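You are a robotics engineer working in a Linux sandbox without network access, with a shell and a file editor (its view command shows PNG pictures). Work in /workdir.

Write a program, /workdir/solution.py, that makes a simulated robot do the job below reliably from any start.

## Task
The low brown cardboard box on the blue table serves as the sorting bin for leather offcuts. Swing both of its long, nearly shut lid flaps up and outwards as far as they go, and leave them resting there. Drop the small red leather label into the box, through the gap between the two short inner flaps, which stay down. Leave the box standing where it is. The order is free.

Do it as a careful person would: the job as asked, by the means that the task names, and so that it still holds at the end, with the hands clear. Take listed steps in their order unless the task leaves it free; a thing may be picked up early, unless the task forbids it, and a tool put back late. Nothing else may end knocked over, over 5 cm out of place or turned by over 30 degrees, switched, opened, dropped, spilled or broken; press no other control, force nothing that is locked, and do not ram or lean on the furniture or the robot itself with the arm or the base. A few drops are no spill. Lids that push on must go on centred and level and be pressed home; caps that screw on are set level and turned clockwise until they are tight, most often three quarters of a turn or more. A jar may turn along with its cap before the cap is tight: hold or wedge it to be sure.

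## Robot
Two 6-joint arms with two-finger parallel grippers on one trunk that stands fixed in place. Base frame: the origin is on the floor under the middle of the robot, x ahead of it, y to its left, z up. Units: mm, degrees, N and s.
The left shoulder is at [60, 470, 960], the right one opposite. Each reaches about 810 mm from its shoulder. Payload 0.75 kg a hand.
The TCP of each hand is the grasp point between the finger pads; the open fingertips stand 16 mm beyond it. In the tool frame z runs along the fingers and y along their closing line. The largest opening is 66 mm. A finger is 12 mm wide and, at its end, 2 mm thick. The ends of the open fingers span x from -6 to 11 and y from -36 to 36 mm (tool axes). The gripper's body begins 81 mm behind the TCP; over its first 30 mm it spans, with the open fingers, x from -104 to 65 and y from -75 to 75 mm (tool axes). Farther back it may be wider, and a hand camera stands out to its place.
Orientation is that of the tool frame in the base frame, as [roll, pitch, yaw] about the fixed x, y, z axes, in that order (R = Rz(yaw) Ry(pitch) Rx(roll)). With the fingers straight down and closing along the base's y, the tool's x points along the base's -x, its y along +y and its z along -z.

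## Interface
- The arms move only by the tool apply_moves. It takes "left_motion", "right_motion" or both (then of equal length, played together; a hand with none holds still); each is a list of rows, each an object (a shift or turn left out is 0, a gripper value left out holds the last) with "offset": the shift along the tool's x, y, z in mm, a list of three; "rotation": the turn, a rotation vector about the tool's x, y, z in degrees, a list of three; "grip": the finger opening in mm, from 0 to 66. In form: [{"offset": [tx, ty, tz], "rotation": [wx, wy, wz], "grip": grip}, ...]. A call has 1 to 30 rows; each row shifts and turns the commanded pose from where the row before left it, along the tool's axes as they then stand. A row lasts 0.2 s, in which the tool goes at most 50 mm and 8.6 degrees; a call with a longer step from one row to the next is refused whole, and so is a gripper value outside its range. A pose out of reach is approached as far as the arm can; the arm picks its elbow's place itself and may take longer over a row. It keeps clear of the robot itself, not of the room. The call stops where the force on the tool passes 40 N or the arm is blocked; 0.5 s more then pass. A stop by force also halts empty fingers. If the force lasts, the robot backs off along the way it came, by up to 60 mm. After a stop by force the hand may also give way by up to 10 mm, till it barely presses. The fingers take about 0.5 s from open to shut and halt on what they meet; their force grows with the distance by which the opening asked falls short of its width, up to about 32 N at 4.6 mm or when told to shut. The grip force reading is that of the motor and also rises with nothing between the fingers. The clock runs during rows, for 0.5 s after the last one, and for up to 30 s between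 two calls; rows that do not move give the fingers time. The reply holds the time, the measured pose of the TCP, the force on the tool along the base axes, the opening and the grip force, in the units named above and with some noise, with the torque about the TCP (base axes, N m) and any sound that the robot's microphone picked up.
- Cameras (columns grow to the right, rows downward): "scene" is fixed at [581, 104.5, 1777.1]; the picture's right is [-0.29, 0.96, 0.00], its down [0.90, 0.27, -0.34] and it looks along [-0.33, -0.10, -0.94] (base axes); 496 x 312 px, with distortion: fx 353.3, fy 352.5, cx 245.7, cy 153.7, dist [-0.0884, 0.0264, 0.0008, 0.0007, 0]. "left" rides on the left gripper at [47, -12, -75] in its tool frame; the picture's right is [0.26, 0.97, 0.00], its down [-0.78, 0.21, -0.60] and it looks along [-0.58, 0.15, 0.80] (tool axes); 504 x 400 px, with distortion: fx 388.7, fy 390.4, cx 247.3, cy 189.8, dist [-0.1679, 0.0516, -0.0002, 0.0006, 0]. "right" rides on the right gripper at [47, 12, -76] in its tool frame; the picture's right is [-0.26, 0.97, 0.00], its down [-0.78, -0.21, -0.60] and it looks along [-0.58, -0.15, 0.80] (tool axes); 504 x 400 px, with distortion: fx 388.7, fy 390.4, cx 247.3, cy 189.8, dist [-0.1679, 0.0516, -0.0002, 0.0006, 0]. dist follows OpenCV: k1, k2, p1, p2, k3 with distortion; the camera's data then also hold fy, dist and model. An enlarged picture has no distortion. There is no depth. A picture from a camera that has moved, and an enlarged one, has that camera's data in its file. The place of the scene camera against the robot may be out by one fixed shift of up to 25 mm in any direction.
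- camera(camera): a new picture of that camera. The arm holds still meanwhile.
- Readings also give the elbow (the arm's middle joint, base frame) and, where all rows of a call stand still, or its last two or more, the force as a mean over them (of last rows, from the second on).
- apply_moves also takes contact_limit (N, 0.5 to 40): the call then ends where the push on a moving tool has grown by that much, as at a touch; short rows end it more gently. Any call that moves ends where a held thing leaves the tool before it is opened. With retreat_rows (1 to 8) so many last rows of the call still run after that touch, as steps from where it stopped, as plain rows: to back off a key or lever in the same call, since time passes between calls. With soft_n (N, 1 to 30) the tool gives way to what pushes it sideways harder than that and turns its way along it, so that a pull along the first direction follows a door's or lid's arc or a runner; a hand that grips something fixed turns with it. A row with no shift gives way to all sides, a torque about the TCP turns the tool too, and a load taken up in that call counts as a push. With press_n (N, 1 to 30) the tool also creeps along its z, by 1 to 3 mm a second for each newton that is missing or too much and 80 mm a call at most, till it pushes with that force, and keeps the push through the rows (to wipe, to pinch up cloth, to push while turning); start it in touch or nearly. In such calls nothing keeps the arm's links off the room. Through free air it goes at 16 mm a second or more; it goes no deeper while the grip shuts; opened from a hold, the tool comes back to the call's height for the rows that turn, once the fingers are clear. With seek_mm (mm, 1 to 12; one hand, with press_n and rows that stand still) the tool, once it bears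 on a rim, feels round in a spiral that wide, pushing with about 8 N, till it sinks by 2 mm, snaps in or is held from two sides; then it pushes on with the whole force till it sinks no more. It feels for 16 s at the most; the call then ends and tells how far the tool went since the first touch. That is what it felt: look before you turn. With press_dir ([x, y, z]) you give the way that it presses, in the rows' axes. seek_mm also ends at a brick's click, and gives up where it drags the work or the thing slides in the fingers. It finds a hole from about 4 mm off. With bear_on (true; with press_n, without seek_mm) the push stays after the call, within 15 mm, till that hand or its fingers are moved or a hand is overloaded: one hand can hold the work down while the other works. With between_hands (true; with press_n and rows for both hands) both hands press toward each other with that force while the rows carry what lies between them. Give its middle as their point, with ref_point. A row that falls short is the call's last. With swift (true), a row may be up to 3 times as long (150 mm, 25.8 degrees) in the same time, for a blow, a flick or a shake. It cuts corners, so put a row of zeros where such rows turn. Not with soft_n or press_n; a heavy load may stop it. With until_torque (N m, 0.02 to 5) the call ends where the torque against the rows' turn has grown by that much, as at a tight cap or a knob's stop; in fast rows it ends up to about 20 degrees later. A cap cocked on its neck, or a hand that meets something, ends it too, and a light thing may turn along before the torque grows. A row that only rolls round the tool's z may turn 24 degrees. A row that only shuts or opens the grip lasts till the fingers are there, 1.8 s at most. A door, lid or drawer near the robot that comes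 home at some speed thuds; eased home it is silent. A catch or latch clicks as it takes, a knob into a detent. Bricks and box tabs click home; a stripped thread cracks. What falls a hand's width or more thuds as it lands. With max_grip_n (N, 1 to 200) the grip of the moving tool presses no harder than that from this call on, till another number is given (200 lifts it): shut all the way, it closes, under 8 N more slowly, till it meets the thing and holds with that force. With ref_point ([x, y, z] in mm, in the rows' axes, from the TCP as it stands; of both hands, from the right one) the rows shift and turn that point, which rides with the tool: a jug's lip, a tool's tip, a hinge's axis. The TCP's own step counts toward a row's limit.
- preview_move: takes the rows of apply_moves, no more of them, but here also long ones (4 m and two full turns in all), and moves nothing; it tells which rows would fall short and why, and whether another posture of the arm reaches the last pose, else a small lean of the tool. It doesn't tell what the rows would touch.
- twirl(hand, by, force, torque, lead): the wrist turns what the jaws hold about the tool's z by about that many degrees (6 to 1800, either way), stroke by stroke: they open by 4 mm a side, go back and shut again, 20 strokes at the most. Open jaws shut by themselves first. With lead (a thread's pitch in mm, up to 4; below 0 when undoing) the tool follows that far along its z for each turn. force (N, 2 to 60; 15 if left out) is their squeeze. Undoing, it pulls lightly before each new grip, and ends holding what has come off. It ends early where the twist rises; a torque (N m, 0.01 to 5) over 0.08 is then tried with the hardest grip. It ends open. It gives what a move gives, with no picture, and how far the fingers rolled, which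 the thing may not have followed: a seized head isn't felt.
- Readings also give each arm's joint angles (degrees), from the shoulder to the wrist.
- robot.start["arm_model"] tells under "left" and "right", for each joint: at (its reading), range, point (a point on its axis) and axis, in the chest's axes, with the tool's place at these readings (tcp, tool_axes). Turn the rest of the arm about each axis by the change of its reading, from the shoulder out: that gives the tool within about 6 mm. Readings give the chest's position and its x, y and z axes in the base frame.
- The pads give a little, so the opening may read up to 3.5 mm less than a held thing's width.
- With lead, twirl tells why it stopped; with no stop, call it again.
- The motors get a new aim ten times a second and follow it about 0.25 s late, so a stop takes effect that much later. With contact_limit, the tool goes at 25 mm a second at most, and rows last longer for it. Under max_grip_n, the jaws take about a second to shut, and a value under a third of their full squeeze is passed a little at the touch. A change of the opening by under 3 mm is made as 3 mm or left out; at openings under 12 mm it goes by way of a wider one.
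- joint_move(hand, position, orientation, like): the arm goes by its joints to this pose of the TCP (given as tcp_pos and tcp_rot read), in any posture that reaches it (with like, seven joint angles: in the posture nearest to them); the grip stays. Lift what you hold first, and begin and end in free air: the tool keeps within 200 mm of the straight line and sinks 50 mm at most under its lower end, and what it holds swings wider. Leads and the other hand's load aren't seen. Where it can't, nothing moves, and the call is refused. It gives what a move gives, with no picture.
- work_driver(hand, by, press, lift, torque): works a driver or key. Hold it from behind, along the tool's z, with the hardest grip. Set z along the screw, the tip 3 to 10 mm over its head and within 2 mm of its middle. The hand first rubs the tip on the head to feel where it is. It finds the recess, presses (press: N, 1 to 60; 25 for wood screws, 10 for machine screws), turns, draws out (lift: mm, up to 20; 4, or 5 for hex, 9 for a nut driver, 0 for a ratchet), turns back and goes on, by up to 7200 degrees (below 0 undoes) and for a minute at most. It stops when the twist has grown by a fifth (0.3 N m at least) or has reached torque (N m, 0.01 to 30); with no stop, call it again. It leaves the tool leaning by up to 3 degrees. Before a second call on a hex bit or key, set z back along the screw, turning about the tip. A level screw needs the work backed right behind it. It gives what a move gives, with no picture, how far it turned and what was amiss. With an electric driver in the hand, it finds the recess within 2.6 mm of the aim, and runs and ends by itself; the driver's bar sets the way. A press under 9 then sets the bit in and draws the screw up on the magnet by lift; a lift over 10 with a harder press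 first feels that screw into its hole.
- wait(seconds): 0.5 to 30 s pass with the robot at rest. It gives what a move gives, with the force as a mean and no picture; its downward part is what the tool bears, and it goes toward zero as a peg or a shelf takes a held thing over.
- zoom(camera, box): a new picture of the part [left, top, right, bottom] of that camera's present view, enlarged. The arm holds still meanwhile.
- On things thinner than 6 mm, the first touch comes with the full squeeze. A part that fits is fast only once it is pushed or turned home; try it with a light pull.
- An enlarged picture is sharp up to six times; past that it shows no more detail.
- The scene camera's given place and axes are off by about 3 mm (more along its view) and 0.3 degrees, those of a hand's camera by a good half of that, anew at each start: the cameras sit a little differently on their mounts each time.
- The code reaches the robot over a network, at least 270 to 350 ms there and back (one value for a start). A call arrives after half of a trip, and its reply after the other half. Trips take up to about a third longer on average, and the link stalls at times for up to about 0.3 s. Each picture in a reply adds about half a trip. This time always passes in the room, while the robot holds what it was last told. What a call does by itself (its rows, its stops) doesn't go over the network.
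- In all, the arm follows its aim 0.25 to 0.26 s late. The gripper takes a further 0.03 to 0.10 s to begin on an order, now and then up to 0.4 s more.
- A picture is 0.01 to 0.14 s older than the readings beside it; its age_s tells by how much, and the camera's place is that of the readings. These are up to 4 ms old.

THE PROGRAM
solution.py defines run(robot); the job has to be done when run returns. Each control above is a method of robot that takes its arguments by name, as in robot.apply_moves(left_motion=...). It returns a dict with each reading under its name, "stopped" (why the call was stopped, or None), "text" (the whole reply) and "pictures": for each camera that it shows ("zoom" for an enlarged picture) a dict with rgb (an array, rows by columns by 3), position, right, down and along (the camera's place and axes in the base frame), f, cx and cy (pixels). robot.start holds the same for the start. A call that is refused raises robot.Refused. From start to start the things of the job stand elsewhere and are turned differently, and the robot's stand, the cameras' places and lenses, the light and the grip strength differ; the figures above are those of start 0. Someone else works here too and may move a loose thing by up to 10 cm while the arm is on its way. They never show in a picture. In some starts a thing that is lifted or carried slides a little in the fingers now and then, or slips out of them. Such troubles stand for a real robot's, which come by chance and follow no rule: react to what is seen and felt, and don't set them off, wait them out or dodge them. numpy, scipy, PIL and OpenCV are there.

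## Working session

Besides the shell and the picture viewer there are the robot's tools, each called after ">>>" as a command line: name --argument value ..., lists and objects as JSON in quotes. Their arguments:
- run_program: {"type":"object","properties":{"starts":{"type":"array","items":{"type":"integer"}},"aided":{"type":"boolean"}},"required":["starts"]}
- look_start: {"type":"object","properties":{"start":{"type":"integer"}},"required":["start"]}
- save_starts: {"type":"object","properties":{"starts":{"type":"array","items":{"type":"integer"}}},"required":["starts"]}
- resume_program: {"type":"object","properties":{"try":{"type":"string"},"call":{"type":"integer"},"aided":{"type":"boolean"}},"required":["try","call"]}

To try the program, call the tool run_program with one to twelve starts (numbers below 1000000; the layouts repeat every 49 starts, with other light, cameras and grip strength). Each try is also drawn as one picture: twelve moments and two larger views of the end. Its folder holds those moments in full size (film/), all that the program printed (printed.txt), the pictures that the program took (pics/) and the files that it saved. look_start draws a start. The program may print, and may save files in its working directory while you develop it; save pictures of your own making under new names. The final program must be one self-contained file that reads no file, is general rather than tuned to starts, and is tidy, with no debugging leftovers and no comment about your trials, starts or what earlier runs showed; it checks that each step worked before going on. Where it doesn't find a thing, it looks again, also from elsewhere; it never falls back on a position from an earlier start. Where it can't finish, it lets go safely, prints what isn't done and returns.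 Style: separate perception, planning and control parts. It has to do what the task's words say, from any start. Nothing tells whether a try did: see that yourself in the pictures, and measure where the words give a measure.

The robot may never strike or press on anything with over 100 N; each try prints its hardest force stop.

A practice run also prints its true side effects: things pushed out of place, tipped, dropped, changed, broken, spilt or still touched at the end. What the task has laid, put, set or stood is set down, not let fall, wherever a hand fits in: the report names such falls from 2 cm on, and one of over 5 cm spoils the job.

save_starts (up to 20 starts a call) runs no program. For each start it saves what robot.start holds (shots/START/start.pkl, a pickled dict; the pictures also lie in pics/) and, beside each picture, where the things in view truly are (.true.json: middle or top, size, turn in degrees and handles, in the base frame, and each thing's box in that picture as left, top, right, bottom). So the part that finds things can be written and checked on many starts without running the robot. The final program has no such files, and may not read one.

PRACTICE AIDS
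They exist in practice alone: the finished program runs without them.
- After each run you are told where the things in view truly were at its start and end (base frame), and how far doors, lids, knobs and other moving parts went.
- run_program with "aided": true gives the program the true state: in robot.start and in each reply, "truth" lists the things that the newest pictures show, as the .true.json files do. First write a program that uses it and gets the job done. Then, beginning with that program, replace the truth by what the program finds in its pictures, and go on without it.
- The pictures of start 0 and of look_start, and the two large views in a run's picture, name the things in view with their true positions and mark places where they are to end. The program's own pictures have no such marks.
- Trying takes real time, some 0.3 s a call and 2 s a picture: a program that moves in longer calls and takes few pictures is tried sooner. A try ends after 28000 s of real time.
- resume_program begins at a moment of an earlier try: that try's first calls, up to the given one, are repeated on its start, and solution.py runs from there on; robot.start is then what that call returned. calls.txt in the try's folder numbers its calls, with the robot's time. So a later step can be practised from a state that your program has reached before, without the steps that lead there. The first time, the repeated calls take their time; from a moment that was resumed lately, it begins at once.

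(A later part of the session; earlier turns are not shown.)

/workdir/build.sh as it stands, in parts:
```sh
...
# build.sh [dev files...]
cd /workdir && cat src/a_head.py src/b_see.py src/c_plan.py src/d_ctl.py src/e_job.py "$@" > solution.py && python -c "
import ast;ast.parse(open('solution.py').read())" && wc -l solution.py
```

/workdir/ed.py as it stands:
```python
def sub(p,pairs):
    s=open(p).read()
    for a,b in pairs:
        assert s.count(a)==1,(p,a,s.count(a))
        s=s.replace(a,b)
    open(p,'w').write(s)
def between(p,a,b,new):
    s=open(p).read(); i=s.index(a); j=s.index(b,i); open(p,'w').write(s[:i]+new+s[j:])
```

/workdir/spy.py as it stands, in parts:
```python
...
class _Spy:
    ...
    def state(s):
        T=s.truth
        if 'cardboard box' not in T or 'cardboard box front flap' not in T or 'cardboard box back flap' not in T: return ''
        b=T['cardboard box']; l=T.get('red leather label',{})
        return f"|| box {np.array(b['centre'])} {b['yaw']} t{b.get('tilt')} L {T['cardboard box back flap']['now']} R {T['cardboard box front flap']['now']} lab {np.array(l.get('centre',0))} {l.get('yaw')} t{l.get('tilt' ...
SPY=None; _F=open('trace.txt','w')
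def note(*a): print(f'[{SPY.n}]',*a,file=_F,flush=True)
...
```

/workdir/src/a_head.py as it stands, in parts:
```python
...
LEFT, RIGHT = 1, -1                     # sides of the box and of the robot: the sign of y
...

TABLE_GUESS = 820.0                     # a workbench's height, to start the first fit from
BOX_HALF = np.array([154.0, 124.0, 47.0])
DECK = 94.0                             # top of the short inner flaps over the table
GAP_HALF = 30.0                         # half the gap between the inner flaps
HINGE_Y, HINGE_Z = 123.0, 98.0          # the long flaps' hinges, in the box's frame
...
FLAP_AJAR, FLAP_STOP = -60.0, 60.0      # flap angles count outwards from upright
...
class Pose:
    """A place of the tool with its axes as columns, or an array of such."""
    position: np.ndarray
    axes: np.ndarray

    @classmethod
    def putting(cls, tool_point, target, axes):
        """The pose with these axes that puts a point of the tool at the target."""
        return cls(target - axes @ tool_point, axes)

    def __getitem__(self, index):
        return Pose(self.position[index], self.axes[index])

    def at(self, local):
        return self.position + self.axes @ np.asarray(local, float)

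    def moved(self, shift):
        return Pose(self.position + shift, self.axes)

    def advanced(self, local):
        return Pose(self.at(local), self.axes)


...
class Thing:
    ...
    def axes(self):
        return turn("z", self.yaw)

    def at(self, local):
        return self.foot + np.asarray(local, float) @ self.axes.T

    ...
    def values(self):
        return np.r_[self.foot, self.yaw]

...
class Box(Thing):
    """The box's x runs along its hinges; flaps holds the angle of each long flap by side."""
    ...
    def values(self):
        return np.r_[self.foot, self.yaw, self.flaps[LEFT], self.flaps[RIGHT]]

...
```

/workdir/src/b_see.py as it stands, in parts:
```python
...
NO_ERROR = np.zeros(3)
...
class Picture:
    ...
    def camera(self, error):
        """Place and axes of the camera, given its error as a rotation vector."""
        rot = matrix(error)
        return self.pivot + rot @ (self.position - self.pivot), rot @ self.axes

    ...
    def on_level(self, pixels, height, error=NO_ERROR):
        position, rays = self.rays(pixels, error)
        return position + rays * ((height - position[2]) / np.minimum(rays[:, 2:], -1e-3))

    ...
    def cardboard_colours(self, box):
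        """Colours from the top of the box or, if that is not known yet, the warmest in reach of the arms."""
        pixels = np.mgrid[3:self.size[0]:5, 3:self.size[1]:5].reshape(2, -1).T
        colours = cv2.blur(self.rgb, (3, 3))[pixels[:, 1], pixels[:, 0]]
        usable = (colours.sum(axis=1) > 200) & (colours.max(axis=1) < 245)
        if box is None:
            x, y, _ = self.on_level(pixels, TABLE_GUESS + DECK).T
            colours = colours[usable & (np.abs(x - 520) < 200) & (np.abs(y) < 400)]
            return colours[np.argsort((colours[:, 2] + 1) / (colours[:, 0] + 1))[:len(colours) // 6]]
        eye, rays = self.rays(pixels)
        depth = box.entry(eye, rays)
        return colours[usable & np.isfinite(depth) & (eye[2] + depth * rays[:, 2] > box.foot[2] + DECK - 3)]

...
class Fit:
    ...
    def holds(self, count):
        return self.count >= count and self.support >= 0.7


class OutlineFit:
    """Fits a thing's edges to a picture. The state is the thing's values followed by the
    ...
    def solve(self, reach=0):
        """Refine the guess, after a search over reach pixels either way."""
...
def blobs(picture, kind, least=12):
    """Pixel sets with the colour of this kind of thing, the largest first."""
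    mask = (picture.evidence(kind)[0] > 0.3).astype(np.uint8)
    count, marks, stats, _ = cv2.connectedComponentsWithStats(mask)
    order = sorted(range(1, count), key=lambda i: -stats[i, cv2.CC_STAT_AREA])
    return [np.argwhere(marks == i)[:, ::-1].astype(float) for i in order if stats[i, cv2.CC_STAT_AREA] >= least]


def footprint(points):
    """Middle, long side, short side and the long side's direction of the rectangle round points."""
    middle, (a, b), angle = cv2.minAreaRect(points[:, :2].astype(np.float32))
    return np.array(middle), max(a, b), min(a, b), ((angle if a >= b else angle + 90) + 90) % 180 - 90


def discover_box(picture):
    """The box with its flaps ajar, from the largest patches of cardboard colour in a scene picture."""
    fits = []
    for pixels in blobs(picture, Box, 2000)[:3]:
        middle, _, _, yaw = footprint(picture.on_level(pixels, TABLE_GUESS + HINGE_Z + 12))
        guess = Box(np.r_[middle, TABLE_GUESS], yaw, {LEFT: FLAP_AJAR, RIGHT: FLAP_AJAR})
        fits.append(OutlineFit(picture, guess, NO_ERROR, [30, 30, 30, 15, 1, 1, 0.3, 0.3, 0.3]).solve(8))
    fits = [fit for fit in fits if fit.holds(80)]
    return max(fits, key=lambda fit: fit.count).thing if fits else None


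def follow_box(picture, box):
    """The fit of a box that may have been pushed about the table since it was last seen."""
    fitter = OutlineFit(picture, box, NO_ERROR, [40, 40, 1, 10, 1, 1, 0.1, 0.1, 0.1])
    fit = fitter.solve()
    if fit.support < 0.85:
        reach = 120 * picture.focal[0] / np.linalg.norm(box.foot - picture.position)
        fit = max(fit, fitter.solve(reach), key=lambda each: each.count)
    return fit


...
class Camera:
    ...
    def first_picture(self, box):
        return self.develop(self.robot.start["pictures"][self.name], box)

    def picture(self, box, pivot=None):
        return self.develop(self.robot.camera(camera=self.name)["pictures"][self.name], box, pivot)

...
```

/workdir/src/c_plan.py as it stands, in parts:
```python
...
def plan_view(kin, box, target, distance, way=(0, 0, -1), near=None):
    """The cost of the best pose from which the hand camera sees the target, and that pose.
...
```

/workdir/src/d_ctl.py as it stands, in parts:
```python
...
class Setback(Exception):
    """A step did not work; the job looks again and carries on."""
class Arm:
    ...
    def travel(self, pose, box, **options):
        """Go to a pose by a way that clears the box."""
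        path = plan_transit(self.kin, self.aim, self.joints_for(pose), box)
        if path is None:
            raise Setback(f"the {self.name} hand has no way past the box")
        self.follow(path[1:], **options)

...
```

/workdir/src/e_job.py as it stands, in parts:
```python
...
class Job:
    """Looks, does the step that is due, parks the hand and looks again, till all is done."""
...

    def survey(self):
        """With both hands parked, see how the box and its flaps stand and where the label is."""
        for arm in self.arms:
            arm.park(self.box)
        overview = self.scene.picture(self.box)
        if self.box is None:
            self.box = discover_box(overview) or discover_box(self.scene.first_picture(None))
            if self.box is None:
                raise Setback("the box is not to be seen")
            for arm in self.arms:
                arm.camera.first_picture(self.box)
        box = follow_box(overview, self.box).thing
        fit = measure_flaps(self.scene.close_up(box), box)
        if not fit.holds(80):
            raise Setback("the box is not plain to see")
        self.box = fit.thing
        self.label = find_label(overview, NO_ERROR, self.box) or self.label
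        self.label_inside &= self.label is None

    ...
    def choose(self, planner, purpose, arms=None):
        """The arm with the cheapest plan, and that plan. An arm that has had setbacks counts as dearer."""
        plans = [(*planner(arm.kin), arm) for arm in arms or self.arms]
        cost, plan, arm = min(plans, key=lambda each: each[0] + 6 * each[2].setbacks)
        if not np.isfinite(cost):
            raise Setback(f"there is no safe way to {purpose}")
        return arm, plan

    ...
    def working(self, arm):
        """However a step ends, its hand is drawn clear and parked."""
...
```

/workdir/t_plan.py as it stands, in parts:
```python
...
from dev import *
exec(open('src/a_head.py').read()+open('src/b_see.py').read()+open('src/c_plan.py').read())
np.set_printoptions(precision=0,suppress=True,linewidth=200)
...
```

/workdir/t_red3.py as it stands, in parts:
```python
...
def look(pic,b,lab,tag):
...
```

View /workdir/runs/021_start103/film.png

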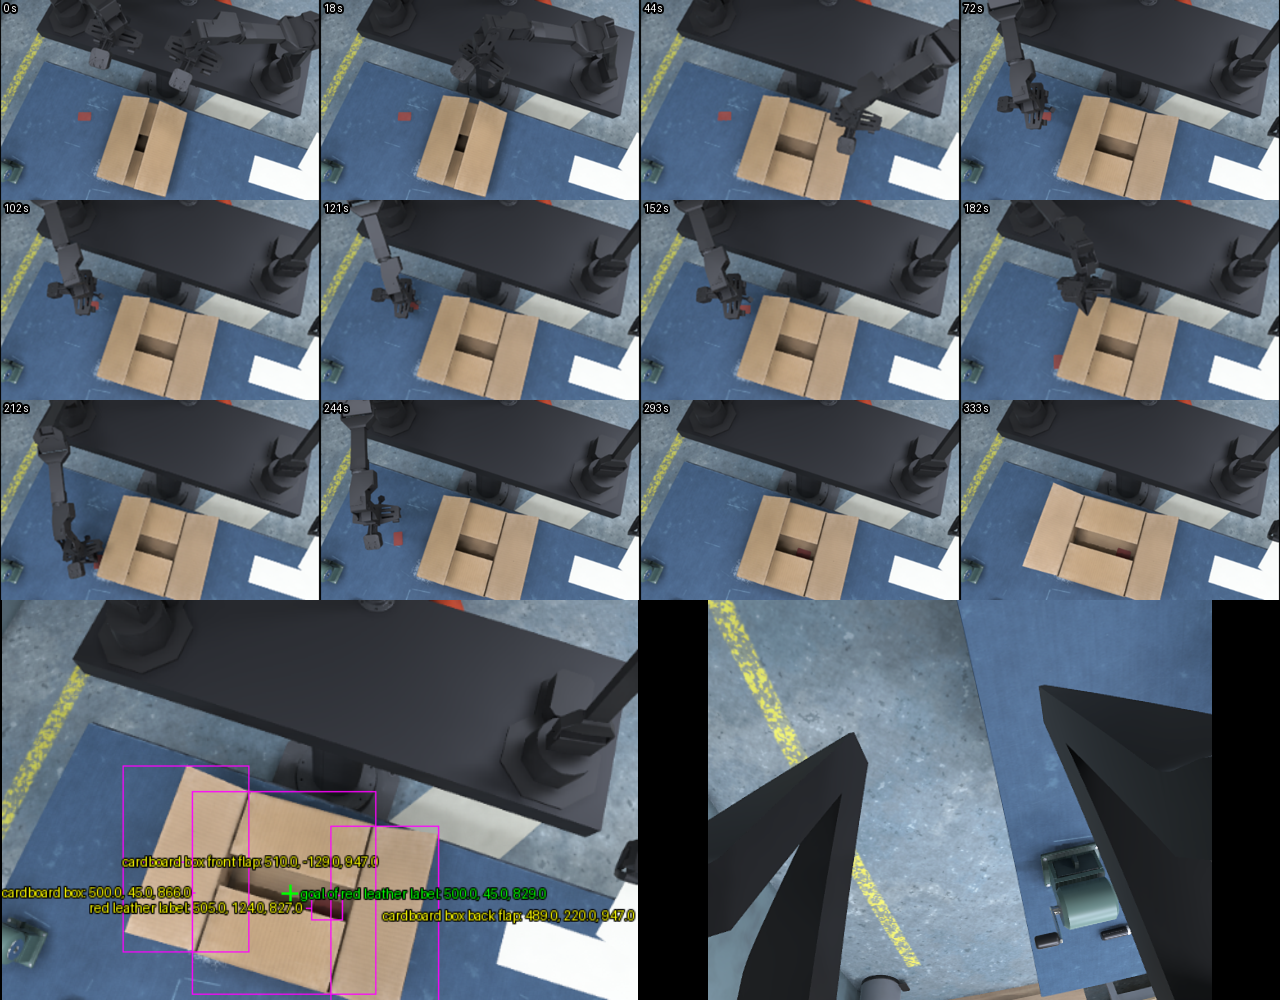

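>>> run_program --starts '[182,192,195,191,174,155,147,168,184,173,186,154]' --aided true

```text
start 182: the program ran to its end; ended at 201 s after 119 calls; force stops 0; side effects: none; picture: runs/022_start182/film.png
truly, at the start (base frame, mm): cardboard box front flap middle [520.0, -83.0, 947.0], turned to -60.3 degrees (shut -90.0, open 60.0); cardboard box back flap middle [520.0, 55.0, 947.0], turned to -60.3 degrees (shut -90.0, open 60.0); red leather label middle [493.0, -184.0, 821.0], turned 139.0 degrees; cardboard box middle [520.0, -14.0, 866.0], turned 0.0 degrees; cardboard box left flap middle [429.0, -14.0, 912.0], turned to -90.0 degrees (shut -90.0, open 60.0); cardboard box right flap middle [611.0, -14.0, 912.0], turned to -90.0 degrees (shut -90.0, open 60.0)
truly, at the end (base frame, mm): cardboard box front flap middle [518.0, -187.0, 947.0], turned to 60.0 degrees (shut -90.0, open 60.0); cardboard box back flap middle [520.0, 162.0, 947.0], turned to 60.0 degrees (shut -90.0, open 60.0); red leather label middle [529.0, 56.0, 827.0], turned 87.0 degrees; cardboard box middle [519.0, -13.0, 866.0], turned 0.0 degrees
truly, parts that move: cardboard box front flap turns from -90 (shut) to 60 (open) degrees: -60.3 at the start, -60.6 to 60 on the way, 60 at the end; cardboard box back flap turns from -90 (shut) to 60 (open) degrees: -60.3 at the start, -60.3 to 60 on the way, 60 at the end; cardboard box left flap turns from -90 (shut) to 60 (open) degrees: -90 at the start, -90 to -90 on the way, -90 at the end; cardboard box right flap turns from -90 (shut) to 60 (open) degrees: -90 at the start, -90 to -90 on the way, -90 at the end; shavings box slides from 0 (shut) to 40 (open) mm: 0 at the start, 0 to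 0 on the way, 0 at the end; silver binder clip arm turns from 0 (shut) to 30 (open) degrees: -0 at the start, -0 to -0 on the way, -0 at the end; black binder clip arm turns from 0 (shut) to 30 (open) degrees: -0 at the start, -0 to -0 on the way, -0 at the end; sharpener crank turns from 0 (shut) to 360 (open) degrees: 0 at the start, 0 to 0 on the way, 0 at the end
Both flaps are open and the label is in the box.

start 192: the program ran to its end; ended at 170 s after 109 calls; force stops 0; side effects: none; picture: runs/022_start192/film.png
truly, at the start (base frame, mm): cardboard box front flap middle [570.0, -66.0, 947.0], turned to -60.3 degrees (shut -90.0, open 60.0); cardboard box back flap middle [570.0, 73.0, 947.0], turned to -60.3 degrees (shut -90.0, open 60.0); red leather label middle [563.0, -252.0, 821.0], turned 84.0 degrees; cardboard box middle [570.0, 4.0, 866.0], turned 0.0 degrees; cardboard box left flap middle [479.0, 4.0, 912.0], turned to -90.0 degrees (shut -90.0, open 60.0)
truly, at the end (base frame, mm): cardboard box front flap middle [568.0, -172.0, 947.0], turned to 60.0 degrees (shut -90.0, open 60.0); cardboard box back flap middle [570.0, 176.0, 947.0], turned to 60.0 degrees (shut -90.0, open 60.0); red leather label middle [610.0, 73.0, 827.0], turned -121.0 degrees; cardboard box middle [569.0, 2.0, 866.0], turned 0.0 degrees
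truly, parts that move: cardboard box front flap turns from -90 (shut) to 60 (open) degrees: -60.3 at the start, -60.7 to 60 on the way, 60 at the end; cardboard box back flap turns from -90 (shut) to 60 (open) degrees: -60.3 at the start, -60.3 to 60 on the way, 60 at the end; cardboard box left flap turns from -90 (shut) to 60 (open) degrees: -90 at the start, -90 to -90 on the way, -90 at the end; cardboard box right flap turns from -90 (shut) to 60 (open) degrees: -90 at the start, -90 to -90 on the way, -90 at the end; sharpener crank turns from 0 (shut) to 360 (open) degrees: 0 at the start, 0 to 0 on the way, 0 at the end; shavings box slides from 0 (shut) to 40 (open) mm: 0 at the start, 0 to 0 on the way, 0 at the end; silver binder clip arm turns from 0 (shut) to 30 (open) degrees: -0 at the start, -0 to -0 on the way, -0 at the end
Both flaps are open and the label is in the box.

start 195: the program ran to its end; ended at 155 s after 95 calls; force stops 0; side effects: none; picture: runs/022_start195/film.png
truly, at the start (base frame, mm): cardboard box front flap middle [570.0, -53.0, 947.0], turned to -60.3 degrees (shut -90.0, open 60.0); cardboard box back flap middle [570.0, 85.0, 947.0], turned to -60.3 degrees (shut -90.0, open 60.0); red leather label middle [561.0, -166.0, 821.0], turned -124.0 degrees; cardboard box middle [570.0, 16.0, 866.0], turned 0.0 degrees; cardboard box left flap middle [479.0, 16.0, 912.0], turned to -90.0 degrees (shut -90.0, open 60.0)
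truly, at the end (base frame, mm): cardboard box front flap middle [568.0, -158.0, 947.0], turned to 60.0 degrees (shut -90.0, open 60.0); cardboard box back flap middle [569.0, 191.0, 947.0], turned to 60.0 degrees (shut -90.0, open 60.0); red leather label middle [579.0, 74.0, 827.0], turned -102.0 degrees; cardboard box middle [569.0, 16.0, 866.0], turned 0.0 degrees
truly, parts that move: cardboard box front flap turns from -90 (shut) to 60 (open) degrees: -60.3 at the start, -60.6 to 60 on the way, 60 at the end; cardboard box back flap turns from -90 (shut) to 60 (open) degrees: -60.3 at the start, -60.3 to 60 on the way, 60 at the end; cardboard box left flap turns from -90 (shut) to 60 (open) degrees: -90 at the start, -90 to -90 on the way, -90 at the end; cardboard box right flap turns from -90 (shut) to 60 (open) degrees: -90 at the start, -90 to -90 on the way, -90 at the end; shavings box slides from 0 (shut) to 40 (open) mm: 0 at the start, 0 to 0 on the way, 0 at the end; sharpener crank turns from 0 (shut) to 360 (open) degrees: 0 at the start, 0 to 0 on the way, 0 at the end; silver binder clip arm turns from 0 (shut) to 30 (open) degrees: -0 at the start, -0 to -0 on the way, -0 at the end
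Both flaps are open and the label is in the box.

start 191: the program ran to its end; ended at 163 s after 97 calls; force stops 0; side effects: none; picture: runs/022_start191/film.png
truly, at the start (base frame, mm): cardboard box front flap middle [522.0, -88.0, 947.0], turned to -60.3 degrees (shut -90.0, open 60.0); cardboard box back flap middle [540.0, 50.0, 947.0], turned to -60.3 degrees (shut -90.0, open 60.0); red leather label middle [520.0, -334.0, 821.0], turned 117.0 degrees; cardboard box middle [531.0, -19.0, 866.0], turned -7.0 degrees; cardboard box left flap middle [441.0, -7.0, 912.0], turned to -90.0 degrees (shut -90.0, open 60.0); cardboard box right flap middle [621.0, -31.0, 912.0], turned to -90.0 degrees (shut -90.0, open 60.0)
truly, at the end (base frame, mm): cardboard box front flap middle [507.0, -191.0, 947.0], turned to 60.0 degrees (shut -90.0, open 60.0); cardboard box back flap middle [552.0, 155.0, 947.0], turned to 60.0 degrees (shut -90.0, open 60.0); red leather label middle [547.0, 55.0, 827.0], turned 103.0 degrees; cardboard box middle [530.0, -18.0, 866.0], turned -7.0 degrees
truly, parts that move: cardboard box front flap turns from -90 (shut) to 60 (open) degrees: -60.3 at the start, -60.6 to 60 on the way, 60 at the end; cardboard box back flap turns from -90 (shut) to 60 (open) degrees: -60.3 at the start, -60.3 to 60 on the way, 60 at the end; cardboard box left flap turns from -90 (shut) to 60 (open) degrees: -90 at the start, -90 to -90 on the way, -90 at the end; cardboard box right flap turns from -90 (shut) to 60 (open) degrees: -90 at the start, -90 to -90 on the way, -90 at the end; shavings box slides from 0 (shut) to 40 (open) mm: 0 at the start, 0 to 0 on the way, 0 at the end; sharpener crank turns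 from 0 (shut) to 360 (open) degrees: 0 at the start, 0 to 0 on the way, 0 at the end; silver binder clip arm turns from 0 (shut) to 30 (open) degrees: -0 at the start, -0 to -0 on the way, -0 at the end; black binder clip arm turns from 0 (shut) to 30 (open) degrees: -0 at the start, -0 to -0 on the way, -0 at the end
Both flaps are open and the label is in the box.

start 174: the program ran to its end; ended at 184 s after 119 calls; force stops 0; side effects: none; picture: runs/022_start174/film.png
truly, at the start (base frame, mm): cardboard box front flap middle [563.0, 1.0, 947.0], turned to -60.3 degrees (shut -90.0, open 60.0); cardboard box back flap middle [539.0, 137.0, 947.0], turned to -60.3 degrees (shut -90.0, open 60.0); red leather label middle [539.0, -234.0, 821.0], turned -54.0 degrees; cardboard box middle [551.0, 69.0, 866.0], turned 10.0 degrees; cardboard box left flap middle [461.0, 53.0, 912.0], turned to -90.0 degrees (shut -90.0, open 60.0)
truly, at the end (base frame, mm): cardboard box front flap middle [580.0, -102.0, 947.0], turned to 60.0 degrees (shut -90.0, open 60.0); cardboard box back flap middle [519.0, 241.0, 947.0], turned to 60.0 degrees (shut -90.0, open 60.0); red leather label middle [559.0, 76.0, 827.0], turned -93.0 degrees; cardboard box middle [550.0, 69.0, 866.0], turned 10.0 degrees
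truly, parts that move: cardboard box front flap turns from -90 (shut) to 60 (open) degrees: -60.3 at the start, -60.7 to 60 on the way, 60 at the end; cardboard box back flap turns from -90 (shut) to 60 (open) degrees: -60.3 at the start, -60.3 to 60 on the way, 60 at the end; cardboard box left flap turns from -90 (shut) to 60 (open) degrees: -90 at the start, -90 to -90 on the way, -90 at the end; cardboard box right flap turns from -90 (shut) to 60 (open) degrees: -90 at the start, -90 to -90 on the way, -90 at the end; shavings box slides from 0 (shut) to 40 (open) mm: 0 at the start, 0 to 0 on the way, 0 at the end; sharpener crank turns from 0 (shut) to 360 (open) degrees: 0 at the start, 0 to 0 on the way, 0 at the end; silver binder clip arm turns from 0 (shut) to 30 (open) degrees: -0 at the start, -0 to -0 on the way, -0 at the end; black binder clip arm turns from 0 (shut) to 30 (open) degrees: -0 at the start, -0 to -0 on the way, -0 at the end
Setback: the right arm stopped early: stopped in row 5 (right hand): the held thing left the tool; the commanded pose is now the measured one.
Both flaps are open and the label is in the box.

start 155: the program ran to its end; ended at 186 s after 113 calls; force stops 0; side effects: none; picture: runs/022_start155/film.png
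truly, at the start (base frame, mm): cardboard box front flap middle [557.0, 30.0, 947.0], turned to -60.3 degrees (shut -90.0, open 60.0); cardboard box back flap middle [557.0, 169.0, 947.0], turned to -60.3 degrees (shut -90.0, open 60.0); red leather label middle [526.0, -247.0, 821.0], turned -66.0 degrees; cardboard box middle [557.0, 100.0, 866.0], turned 0.0 degrees; cardboard box left flap middle [466.0, 100.0, 912.0], turned to -90.0 degrees (shut -90.0, open 60.0); cardboard box right flap middle [648.0, 100.0, 912.0], turned to -90.0 degrees (shut -90.0, open 60.0)
truly, at the end (base frame, mm): cardboard box front flap middle [556.0, -75.0, 947.0], turned to 60.0 degrees (shut -90.0, open 60.0); cardboard box back flap middle [556.0, 274.0, 947.0], turned to 60.0 degrees (shut -90.0, open 60.0); red leather label middle [570.0, 58.0, 827.0], turned 90.0 degrees; cardboard box middle [556.0, 100.0, 866.0], turned 0.0 degrees
truly, parts that move: cardboard box front flap turns from -90 (shut) to 60 (open) degrees: -60.3 at the start, -60.6 to 60 on the way, 60 at the end; cardboard box back flap turns from -90 (shut) to 60 (open) degrees: -60.3 at the start, -60.3 to 60 on the way, 60 at the end; cardboard box left flap turns from -90 (shut) to 60 (open) degrees: -90 at the start, -90 to -90 on the way, -90 at the end; cardboard box right flap turns from -90 (shut) to 60 (open) degrees: -90 at the start, -90 to -90 on the way, -90 at the end; silver binder clip arm turns from 0 (shut) to 30 (open) degrees: -0 at the start, -0 to -0 on the way, -0 at the end; shavings box slides from 0 (shut) to 40 (open) mm: 0 at the start, 0 to 0 on the way, 0 at the end; sharpener crank turns from 0 (shut) to 360 (open) degrees: 0 at the start, 0 to 0 on the way, 0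 at the end; black binder clip arm turns from 0 (shut) to 30 (open) degrees: -0 at the start, -0 to -0 on the way, -0 at the end
Setback: the label does not lie flat and in plain view.
Both flaps are open and the label is in the box.

start 147: the program ran to its end; ended at 152 s after 93 calls; force stops 0; side effects: none; picture: runs/022_start147/film.png
truly, at the start (base frame, mm): cardboard box front flap middle [442.0, -65.0, 947.0], turned to -60.3 degrees (shut -90.0, open 60.0); cardboard box back flap middle [470.0, 71.0, 947.0], turned to -60.3 degrees (shut -90.0, open 60.0); red leather label middle [451.0, -197.0, 821.0], turned -38.0 degrees; cardboard box middle [456.0, 3.0, 866.0], turned -12.0 degrees; cardboard box left flap middle [367.0, 22.0, 912.0], turned to -90.0 degrees (shut -90.0, open 60.0); cardboard box right flap middle [545.0, -16.0, 912.0], turned to -90.0 degrees (shut -90.0, open 60.0)
truly, at the end (base frame, mm): cardboard box front flap middle [419.0, -167.0, 947.0], turned to 60.0 degrees (shut -90.0, open 60.0); cardboard box back flap middle [491.0, 174.0, 947.0], turned to 60.0 degrees (shut -90.0, open 60.0); red leather label middle [463.0, 62.0, 827.0], turned -107.0 degrees; cardboard box middle [455.0, 3.0, 866.0], turned -12.0 degrees; eraser middle [640.0, 524.0, 826.0], turned -55.0 degrees
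truly, parts that move: cardboard box front flap turns from -90 (shut) to 60 (open) degrees: -60.3 at the start, -60.6 to 60 on the way, 60 at the end; cardboard box back flap turns from -90 (shut) to 60 (open) degrees: -60.3 at the start, -60.3 to 60 on the way, 60 at the end; cardboard box left flap turns from -90 (shut) to 60 (open) degrees: -90 at the start, -90 to -90 on the way, -90 at the end; cardboard box right flap turns from -90 (shut) to 60 (open) degrees: -90 at the start, -90 to -90 on the way, -90 at the end; shavings box slides from 0 (shut) to 40 (open) mm: 0 at the start, 0 to 0 on the way, 0 at the end; sharpener crank turns from 0 (shut) to 360 (open) degrees: 0 at the start, 0 to 0 on the way, 0 at the end; silver binder clip arm turns from 0 (shut) to 30 (open) degrees: -0 at the start, -0 to -0 on the way, -0 at the end; black binder clip arm turns from 0 (shut) to 30 (open) degrees: -0 at the start, -0 to -0 on the way, -0 at the end
Both flaps are open and the label is in the box.

start 168: the program ran to its end; ended at 188 s after 102 calls; force stops 0; side effects: none; picture: runs/022_start168/film.png
truly, at the start (base frame, mm): cardboard box front flap middle [455.0, 19.0, 947.0], turned to -60.3 degrees (shut -90.0, open 60.0); cardboard box back flap middle [467.0, 157.0, 947.0], turned to -60.3 degrees (shut -90.0, open 60.0); red leather label middle [441.0, -211.0, 821.0], turned 175.0 degrees; cardboard box middle [461.0, 88.0, 866.0], turned -5.0 degrees; cardboard box left flap middle [370.0, 96.0, 912.0], turned to -90.0 degrees (shut -90.0, open 60.0); cardboard box right flap middle [552.0, 80.0, 912.0], turned to -90.0 degrees (shut -90.0, open 60.0)
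truly, at the end (base frame, mm): cardboard box front flap middle [446.0, -85.0, 947.0], turned to 60.0 degrees (shut -90.0, open 60.0); cardboard box back flap middle [475.0, 263.0, 947.0], turned to 60.0 degrees (shut -90.0, open 60.0); red leather label middle [483.0, 150.0, 827.0], turned -101.0 degrees; cardboard box middle [461.0, 89.0, 866.0], turned -5.0 degrees
truly, parts that move: cardboard box front flap turns from -90 (shut) to 60 (open) degrees: -60.3 at the start, -60.6 to 60 on the way, 60 at the end; cardboard box back flap turns from -90 (shut) to 60 (open) degrees: -60.3 at the start, -60.3 to 60 on the way, 60 at the end; cardboard box left flap turns from -90 (shut) to 60 (open) degrees: -90 at the start, -90 to -90 on the way, -90 at the end; cardboard box right flap turns from -90 (shut) to 60 (open) degrees: -90 at the start, -90 to -90 on the way, -90 at the end; shavings box slides from 0 (shut) to 40 (open) mm: 0 at the start, 0 to 0 on the way, 0 at the end; sharpener crank turns from 0 (shut) to 360 (open) degrees: 0 at the start, 0 to 0 on the way, 0 at the end; silver binder clip arm turns from 0 (shut) to 30 (open) degrees: -0 at the start, -0 to -0 on the way, -0 at the end
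Setback: the label does not lie flat and in plain view.
Both flaps are open and the label is in the box.

start 184: the program ran to its end; ended at 147 s after 92 calls; force stops 0; side effects: none; picture: runs/022_start184/film.png
truly, at the start (base frame, mm): cardboard box front flap middle [470.0, -224.0, 947.0], turned to -60.3 degrees (shut -90.0, open 60.0); cardboard box back flap middle [470.0, -85.0, 947.0], turned to -60.3 degrees (shut -90.0, open 60.0); red leather label middle [433.0, -322.0, 821.0], turned 19.0 degrees; cardboard box middle [470.0, -154.0, 866.0], turned 0.0 degrees; cardboard box left flap middle [379.0, -154.0, 912.0], turned to -90.0 degrees (shut -90.0, open 60.0); cardboard box right flap middle [561.0, -154.0, 912.0], turned to -90.0 degrees (shut -90.0, open 60.0)
truly, at the end (base frame, mm): cardboard box front flap middle [469.0, -329.0, 947.0], turned to 60.0 degrees (shut -90.0, open 60.0); cardboard box back flap middle [470.0, 20.0, 947.0], turned to 60.0 degrees (shut -90.0, open 60.0); red leather label middle [492.0, -100.0, 827.0], turned 102.0 degrees; cardboard box middle [469.0, -154.0, 866.0], turned 0.0 degrees; red pattern weight middle [627.0, 645.0, 847.0], turned -90.0 degrees; pattern sheet middle [366.0, 814.0, 820.0], its own corners [[343.0, 1043.0, 820.0], [216.0, 642.0, 816.0], [382.0, 588.0, 820.0], [523.0, 984.0, 820.0]], 100% lying open; cardboard box left flap middle [378.0, -154.0, 913.0], turned to -90.0 degrees (shut -90.0, open 60.0)
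truly, parts that move: cardboard box front flap turns from -90 (shut) to 60 (open) degrees: -60.3 at the start, -60.6 to 60 on the way, 60 at the end; cardboard box back flap turns from -90 (shut) to 60 (open) degrees: -60.3 at the start, -60.3 to 60 on the way, 60 at the end; cardboard box left flap turns from -90 (shut) to 60 (open) degrees: -90 at the start, -90 to -90 on the way, -90 at the end; cardboard box right flap turns from -90 (shut) to 60 (open) degrees: -90 at the start, -90 to -90 on the way, -90 at the end; shavings box slides from 0 (shut) to 40 (open) mm: 0 at the start, 0 to 0 on the way, 0 at the end
Both flaps are open and the label is in the box.

start 173: the program ran to its end; ended at 160 s after 99 calls; force stops 0; side effects: none; picture: runs/022_start173/film.png
truly, at the start (base frame, mm): cardboard box front flap middle [470.0, -114.0, 947.0], turned to -60.3 degrees (shut -90.0, open 60.0); cardboard box back flap middle [470.0, 25.0, 947.0], turned to -60.3 degrees (shut -90.0, open 60.0); red leather label middle [430.0, -220.0, 821.0], turned 128.0 degrees; cardboard box middle [470.0, -44.0, 866.0], turned 0.0 degrees; cardboard box left flap middle [379.0, -44.0, 912.0], turned to -90.0 degrees (shut -90.0, open 60.0); cardboard box right flap middle [561.0, -44.0, 912.0], turned to -90.0 degrees (shut -90.0, open 60.0)
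truly, at the end (base frame, mm): cardboard box front flap middle [469.0, -219.0, 947.0], turned to 60.0 degrees (shut -90.0, open 60.0); cardboard box back flap middle [469.0, 130.0, 947.0], turned to 60.0 degrees (shut -90.0, open 60.0); red leather label middle [516.0, 29.0, 827.0], turned 165.0 degrees; cardboard box middle [469.0, -45.0, 866.0], turned 0.0 degrees; eraser middle [640.0, 446.0, 826.0], turned -55.0 degrees; red pattern weight middle [627.0, 695.0, 847.0], turned -90.0 degrees
truly, parts that move: cardboard box front flap turns from -90 (shut) to 60 (open) degrees: -60.3 at the start, -60.6 to 60 on the way, 60 at the end; cardboard box back flap turns from -90 (shut) to 60 (open) degrees: -60.3 at the start, -60.3 to 60 on the way, 60 at the end; cardboard box left flap turns from -90 (shut) to 60 (open) degrees: -90 at the start, -90 to -90 on the way, -90 at the end; cardboard box right flap turns from -90 (shut) to 60 (open) degrees: -90 at the start, -90 to -90 on the way, -90 at the end; shavings box slides from 0 (shut) to 40 (open) mm: 0 at the start, 0 to 0 on the way, 0 at the end; silver binder clip arm turns from 0 (shut) to 30 (open) degrees: -0 at the start, -0 to -0 on the way, -0 at the end; black binder clip arm turns from 0 (shut) to 30 (open) degrees: -0 at the start, -0 to -0 on the way, -0 at the end
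Both flaps are open and the label is in the box.

start 186: the program ran to its end; ended at 161 s after 95 calls; force stops 0; side effects: none; picture: runs/022_start186/film.png
truly, at the start (base frame, mm): cardboard box front flap middle [485.0, -138.0, 947.0], turned to -60.3 degrees (shut -90.0, open 60.0); cardboard box back flap middle [471.0, 0.0, 947.0], turned to -60.3 degrees (shut -90.0, open 60.0); red leather label middle [460.0, -250.0, 821.0], turned 9.0 degrees; cardboard box middle [478.0, -69.0, 866.0], turned 6.0 degrees; cardboard box left flap middle [387.0, -78.0, 912.0], turned to -90.0 degrees (shut -90.0, open 60.0); cardboard box right flap middle [569.0, -60.0, 912.0], turned to -90.0 degrees (shut -90.0, open 60.0)
truly, at the end (base frame, mm): cardboard box front flap middle [493.0, -242.0, 947.0], turned to 60.0 degrees (shut -90.0, open 60.0); cardboard box back flap middle [461.0, 105.0, 947.0], turned to 60.0 degrees (shut -90.0, open 60.0); red leather label middle [497.0, -2.0, 827.0], turned 52.0 degrees; cardboard box middle [477.0, -69.0, 866.0], turned 5.0 degrees; red pattern weight middle [626.0, 646.0, 847.0], turned -90.0 degrees; eraser middle [640.0, 464.0, 826.0], turned -55.0 degrees; pattern sheet middle [366.0, 814.0, 820.0], its own corners [[343.0, 1043.0, 820.0], [216.0, 642.0, 816.0], [382.0, 588.0, 820.0], [523.0, 984.0, 820.0]], 100% lying open
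truly, parts that move: cardboard box front flap turns from -90 (shut) to 60 (open) degrees: -60.3 at the start, -60.6 to 60 on the way, 60 at the end; cardboard box back flap turns from -90 (shut) to 60 (open) degrees: -60.3 at the start, -60.3 to 60 on the way, 60 at the end; cardboard box left flap turns from -90 (shut) to 60 (open) degrees: -90 at the start, -90 to -90 on the way, -90 at the end; cardboard box right flap turns from -90 (shut) to 60 (open) degrees: -90 at the start, -90 to -90 on the way, -90 at the end; silver binder clip arm turns from 0 (shut) to 30 (open) degrees: -0 at the start, -0 to -0 on the way, -0 at the end; shavings box slides from 0 (shut) to 40 (open) mm: 0 at the start, 0 to 0 on the way, 0 at the end; black binder clip arm turns from 0 (shut) to 30 (open) degrees: -0 at the start, -0 to -0 on the way, -0 at the end; sharpener crank turns from 0 (shut) to 360 (open) degrees: 0 at the start, 0 to 0 on the way, 0 at the end
Both flaps are open and the label is in the box.

start 154: the program ran to its end; ended at 164 s after 98 calls; force stops 0; side effects: none; picture: runs/022_start154/film.png
truly, at the start (base frame, mm): cardboard box front flap middle [484.0, 7.0, 947.0], turned to -60.3 degrees (shut -90.0, open 60.0); cardboard box back flap middle [484.0, 145.0, 947.0], turned to -60.3 degrees (shut -90.0, open 60.0); red leather label middle [452.0, -265.0, 821.0], turned 92.0 degrees; cardboard box middle [484.0, 76.0, 866.0], turned 0.0 degrees; cardboard box left flap middle [393.0, 76.0, 912.0], turned to -90.0 degrees (shut -90.0, open 60.0); cardboard box right flap middle [575.0, 76.0, 912.0], turned to -90.0 degrees (shut -90.0, open 60.0)
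truly, at the end (base frame, mm): cardboard box front flap middle [483.0, -98.0, 947.0], turned to 60.0 degrees (shut -90.0, open 60.0); cardboard box back flap middle [483.0, 251.0, 947.0], turned to 60.0 degrees (shut -90.0, open 60.0); red leather label middle [484.0, 67.0, 827.0], turned 87.0 degrees; cardboard box middle [483.0, 76.0, 866.0], turned 0.0 degrees; eraser middle [640.0, 498.0, 826.0], turned -55.0 degrees
truly, parts that move: cardboard box front flap turns from -90 (shut) to 60 (open) degrees: -60.3 at the start, -60.7 to 60 on the way, 60 at the end; cardboard box back flap turns from -90 (shut) to 60 (open) degrees: -60.3 at the start, -60.3 to 60 on the way, 60 at the end; cardboard box left flap turns from -90 (shut) to 60 (open) degrees: -90 at the start, -90 to -90 on the way, -90 at the end; cardboard box right flap turns from -90 (shut) to 60 (open) degrees: -90 at the start, -90 to -90 on the way, -90 at the end; silver binder clip arm turns from 0 (shut) to 30 (open) degrees: -0 at the start, -0 to -0 on the way, -0 at the end; shavings box slides from 0 (shut) to 40 (open) mm: 0 at the start, 0 to 0 on the way, 0 at the end; sharpener crank turns from 0 (shut) to 360 (open) degrees: 0 at the start, 0 to 0 on the way, 0 at the end; black binder clip arm turns from 0 (shut) to 30 (open) degrees: -0 at the start, -0 to -0 on the way, -0 at the end
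Both flaps are open and the label is in the box.
```

```bash
cd /workdir && python rep.py 022 | grep -v "end:" | sed 's/the label does not lie flat and in plain view/moved/' ; cat dev.py t_scene.py; python - <<'EOF'
from PIL import Image
ims=[Image.open(f'shots/{n}/pics/000_{s}.png') for n in (1,4,8) for s in ('left','right')]
M=Image.new('RGB',(504*3//2,400))
for i,im in enumerate(ims): M.paste(im.resize((252,200)),((i//2)*252,(i%2)*200))
M.save('tmp/hand_start.png')
EOF
```

```text
== 022_start147 
   [6] [37 -197 1] -26 t0 s12 flap G0/-25 ?T 
   [65] [-4 59 7] -96 t0 sFalse flap 
== 022_start154 
   [6] [-32 -341 1] 92 t0 s4 flap flap G0/-5 ?T 
   [98] [1 -9 7] 87 t0 sFalse 
== 022_start155 
   [6] [-31 -347 1] -66 t0 s12 flap flap G0/0 ![77]moved  
   [79] [43 -385 1] -60 t0 s2 G90/0 ?T 
   [113] [14 -42 7] 90 t0 sFalse 
== 022_start168 
   [6] [6 -300 1] 180 t0 s11 flap G0/0 ![40]moved  
   [42] [97 -262 1] 174 t0 s2 G0/0 ?F 
   [73] [17 63 7] -97 t0 sFalse ?T flap 
== 022_start173 
   [6] [-40 -176 1] 128 t0 s11 flap G180/25 ?T 
   [65] [47 73 7] 164 t0 sFalse flap 
== 022_start174 
   [6] [-64 -296 1] -64 t0 s14 flap flap G0/-20 slip 
   [90] [-65 -293 1] -64 t0 s4 G0/-20 ?T 
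   [119] [10 5 7] -103 t0 sFalse 
== 022_start182 
   [6] [-27 -170 1] 139 t0 s7 flap 
   [33] [-24 -172 1] 140 t0 s4 D75/20 ?T 
   [58] [-95 -222 1] 143 t0 s6 G0/0 ?T 
   [91] [9 69 7] 88 t0 sFalse flap 
== 022_start184 
   [6] [-37 -168 1] 19 t0 s8 flap G90/25 ?T 
   [63] [23 55 7] 102 t0 sFalse flap 
== 022_start186 
   [6] [-37 -178 1] 3 t0 s12 flap 
   [36] [-33 -180 1] 4 t0 s4 G90/20 ?T 
   [69] [26 65 7] 47 t0 sFalse flap 
== 022_start191 
   [6] [27 -314 1] 124 t0 s11 flap 
   [34] [34 -315 1] 125 t0 s7 G0/0 ?T 
   [66] [8 75 7] 111 t0 sFalse flap 
== 022_start192 
   [6] [-7 -256 1] 84 t0 s11 flap G0/0 ?T 
   [75] [41 71 7] -121 t0 sFalse flap 
== 022_start195 
   [6] [-9 -182 1] -124 t0 s15 flap G180/-20 ?T 
   [63] [11 58 7] -102 t0 sFalse flap 
import pickle,json,numpy as np,cv2
from scipy.spatial.transform import Rotation as Rot
def start(s): return pickle.load(open(f'shots/{s}/start.pkl','rb'))
def truth(s):
    T={}
    for c in ['scene','left','right']:
        for t in json.load(open(f'shots/{s}/pics/000_{c}.true.json'))['things']: T.setdefault(t['name'],t)
    return T
def loadpic(path):
    p=json.load(open(path+'.json'))
    for k in ['position','right','down','along','dist']:
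        if k in p: p[k]=np.array(p[k],float)
    p['rgb']=cv2.imread(path+'.png')[...,::-1].copy(); return p
def proj(p,X):
    X=np.atleast_2d(X)-p['position']; z=X@p['along']; x=X@p['right']/z; y=X@p['down']/z
    if 'dist' in p:
        k1,k2,p1,p2,k3=p['dist']; r2=x*x+y*y; g=1+k1*r2+k2*r2*r2
        x,y=x*g+2*p1*x*y+p2*(r2+2*x*x),y*g+p1*(r2+2*y*y)+2*p2*x*y
    return np.c_[p['cx']+p['f']*x,p['cy']+p.get('fy',p['f'])*y]
def Rz(a): return Rot.from_euler('z',a,degrees=True).as_matrix()
def boxedges(T):
    b=T['cardboard box']; R=Rz(b['yaw']); c=np.array([*b['centre'][:2],820.]); E=[]
    def loop(P): 
        for i in range(len(P)): E.append((c+R@np.array(P[i]),c+R@np.array(P[(i+1)%len(P)])))
    for z in (0,92): loop([(154,124,z),(-154,124,z),(-154,-124,z),(154,-124,z)])
    for s,n in ((-1,'front'),(1,'back')):
        a=np.radians(T[f'cardboard box {n} flap']['now']); y=s*(122+121*np.sin(a)); z=97+121*np.cos(a)
        loop([(152,s*122,97),(-152,s*122,97),(-152,y,z),(152,y,z)])
    for s in (-1,1): E.append((c+R@[s*30,-120,93],c+R@[s*30,120,93]))
    return E
def draw(p,E,k=2):
    im=cv2.resize(p['rgb'][...,::-1],None,fx=k,fy=k,interpolation=cv2.INTER_CUBIC)
    for a,b in E:
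        P=proj(p,np.linspace(a,b,30)); cv2.polylines(im,[((P+.5)*k-.5).round().astype(np.int32)],False,(0,255,0),1)
    return im
def grid(ims,n,path):
    h=max(i.shape[0] for i in ims); w=max(i.shape[1] for i in ims)
    ims=[cv2.copyMakeBorder(i,0,h-i.shape[0],0,w-i.shape[1],cv2.BORDER_CONSTANT) for i in ims]
    while len(ims)%n: ims.append(ims[0]*0)
    cv2.imwrite(path,np.vstack([np.hstack(ims[i:i+n]) for i in range(0,len(ims),n)]))
from t_fit import *
class Rb:
    def __init__(s,st): s.start=st
bad=0
for s in range(60):
    st=start(s); T=truth(s); tb=tbox(T); cam=Camera(Rb(st),'scene'); pic=cam.first_picture(None); g0=cam.gains
    b=discover_box(pic)
    if b is None: print(s,'NO BOX'); continue
    pic=cam.first_picture(b); f=follow_box(pic,b); m=measure_flaps(pic,f.thing); l=find_label(pic,NO_ERROR,m.thing); tl=T['red leather label']
    off=m.thing.foot-tb.foot
    out=f'{s} g{np.log(g0/cam.gains)[::2]*100} {m.thing.values()-tb.values()} {m.count} {m.support:.2f} lab {None if l is None else np.r_[l.foot[:2]-off[:2]-tl["centre"][:2],(l.yaw-tl["yaw"]+90)%180-90]}'
    flag=m.support<.93 or l is None or abs(m.thing.values()-tb.values())[3:].max()>2.5 or abs(l.foot[:2]-off[:2]-tl["centre"][:2]).max()>4
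    for c in ('left','right'):
        hc=Camera(Rb(st),c); p=hc.develop(st['pictures'][c],m.thing,np.array(st[c+'_tcp_pos']))
        g=OutlineFit(p,m.thing,NO_ERROR,[15,15,15,.5,1,1,3,3,3]).solve(60)
        if hc.samples>600:
            out+=f' | {c[0]} {hc.samples} {g.count} {g.support:.2f}'; flag|=g.support<.85
    if flag or s<3: print(out)
```

View /workdir/tmp/hand_start.png

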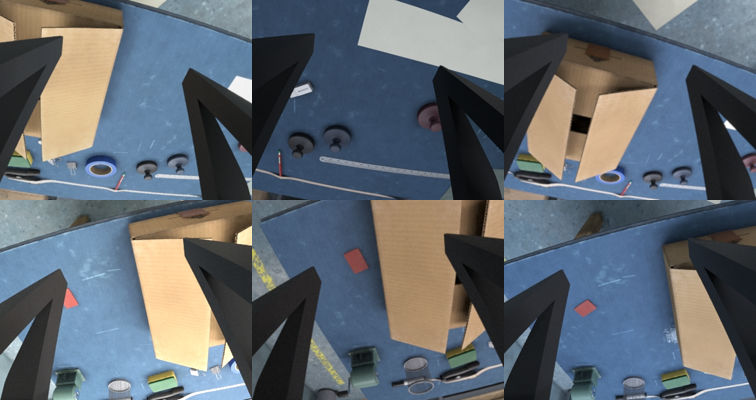

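```bash
cd /workdir && python - <<'EOF'
from ed import *
sub('src/a_head.py',[('''TABLE_GUESS = 820.0                     # a workbench's height, to start the first fit from
''','''TABLE_GUESS = 820.0                     # a workbench's height, to start the first fit from
WORK_X = 520.0                          # the middle of the strip that the arms can work in
'''),
('''    @classmethod
    def of(cls, values):
        return cls(np.array(values[:3]), values[3], {LEFT: values[4], RIGHT: values[5]})
''','''    @classmethod
    def of(cls, values):
        return cls(np.array(values[:3]), values[3], {LEFT: values[4], RIGHT: values[5]})

    @classmethod
    def supposed(cls, x, y, yaw=0.0):
        """A box with its flaps ajar, to plan a look for or to start a fit from."""
        return cls.of([x, y, TABLE_GUESS, yaw, FLAP_AJAR, FLAP_AJAR])
''')])
sub('src/b_see.py',[('np.abs(x - 520) < 200','np.abs(x - WORK_X) < 200')])
between('src/b_see.py','def discover_box(picture):','def follow_box','''def discover_box(picture, hints=(), askew=0.3):
    """The box with its flaps ajar, from hints and from the largest patches of cardboard colour.
    The camera's axes may be off by about askew degrees."""
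    guesses = list(hints)
    for pixels in blobs(picture, Box, 2000)[:3]:
        middle, _, _, yaw = footprint(picture.on_level(pixels, TABLE_GUESS + HINGE_Z + 12))
        guesses.append(Box.supposed(*middle, yaw))
    sigma = [30, 30, 30, 15, 1, 1] + [askew] * 3
    fits = [OutlineFit(picture, guess, NO_ERROR, sigma).solve(reach) for guess in guesses for reach in (8, 40)]
    fits = [fit for fit in fits if fit.holds(80)]
    return max(fits, key=lambda fit: fit.count).thing if fits else None


''')
between('src/e_job.py','''        overview = self.scene.picture(self.box)
''','''        box = follow_box(overview''','''        if self.box is None:
            self.search_box()
        overview = self.scene.picture(self.box)
''')
sub('src/e_job.py',[('''    def survey(self):
''','''    def search_box(self):
        """Find the box with the scene camera; failing that, let the hand cameras show it where to look."""
        self.box = discover_box(self.scene.picture(None))
        for y in (0, -150, 150):
            hint = self.scout(Box.supposed(WORK_X, y)) if self.box is None else None
            if hint is not None:
                self.box = discover_box(self.scene.picture(hint), [hint])
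        if self.box is None:
            raise Setback("the box is not to be seen")
        for arm in self.arms:
            arm.camera.first_picture(self.box)

    def scout(self, supposed):
        """The box, if a hand camera sees it from high over its supposed place."""
        target = supposed.at([0, 0, DECK])
        arm, view = self.choose(lambda kin: plan_view(kin, supposed, target, 280, (0.4, 0, -1)), "look")
        with self.working(arm):
            arm.travel(view, supposed)
            return discover_box(arm.picture(None), askew=3)

    def survey(self):
''')])
EOF
cat > inject3.py <<'EOF'

# ---- development: the scene camera does not find the box by itself ----
_disc=discover_box
def discover_box(picture,hints=(),askew=0.3):
    global blobs
    keep=blobs
    if askew<1: blobs=lambda *a: []
    try: r=_disc(picture,hints,askew)
    finally: blobs=keep
    note(' DISCOVER',askew,len(hints),r and r.values(),SPY.state()); return r
Job.next_step=lambda j: None
MOST_STEPS=1
EOF
./build.sh spy.py inject3.py && python t_scene.py && python - <<'EOF'
from t_plan import *
for y in (0,-150,150):
    b=Box.supposed(520,y)
    for s in (LEFT,RIGHT):
        c,p=plan_view(K[s],b,b.at([0,0,DECK]),280,(0.4,0,-1)); print(y,s,round(c),p.position,p.axes[:,2]*100)
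EOF
```

```text
1508 solution.py
0 g[-0.4  0.9] [-14.2  -9.6   4.7   0.    0.7  -0.5] 220 1.00 lab [-0.7 -1.7  0.5] | l 1708 158 0.99 | r 1569 126 0.96
1 g[-0.  -0.1] [  1.4 -11.6   2.5   0.1  -0.4  -0.5] 206 0.97 lab [-0.  -0.8  1.4] | l 1595 159 0.98
2 g[-0.4  0.7] [12.2 -3.2  2.3  0.2  0.1 -0.1] 195 0.99 lab [ 0.1 -0.8 -0.2] | l 1862 198 0.99 | r 931 124 0.98
7 g[-0.4  0.5] [-7.2 11.9  5.2 -0.  -0.6  1.4] 221 0.93 lab [-0.2 -4.1  0.3] | l 2019 266 0.97
10 g[-0.4  0.8] [ 2.2  7.5 -7.8 -0.3 -0.5  1.2] 235 0.95 lab [-2.  -4.1 -1.4] | l 1806 172 0.99 | r 943 70 1.00
11 g[-0.3  0.8] [ 5.4 -2.5 -0.4 -0.2 -0.7  1.1] 233 1.00 lab [-0.6 -4.7 -0.8] | l 1865 217 0.99 | r 794 69 1.00
36 g[-0.5  0.6] [-17.6   3.9  -7.2   0.2  -0.2   0.7] 223 0.87 lab [-0.3 -2.6  0.3] | l 1471 80 0.99 | r 1212 147 0.96
54 g[-0.4  0.7] [-6.8  6.2 -5.8 -0.1 -0.2  1.1] 220 0.88 lab [ 1.  -3.1  0.4] | l 1747 241 0.98 | r 923 105 0.91
0 1 2 [ 416.   13. 1189.] [ 50. -43. -75.]
0 -1 2 [ 416.  -13. 1189.] [ 50.  43. -75.]
-150 1 14 [ 359.  -97. 1155.] [ 77. -41. -49.]
-150 -1 1 [ 402. -148. 1184.] [ 77.   0. -64.]
150 1 1 [ 402.  148. 1184.] [ 77.   0. -64.]
150 -1 14 [ 359.   97. 1155.] [ 77.  41. -49.]
```

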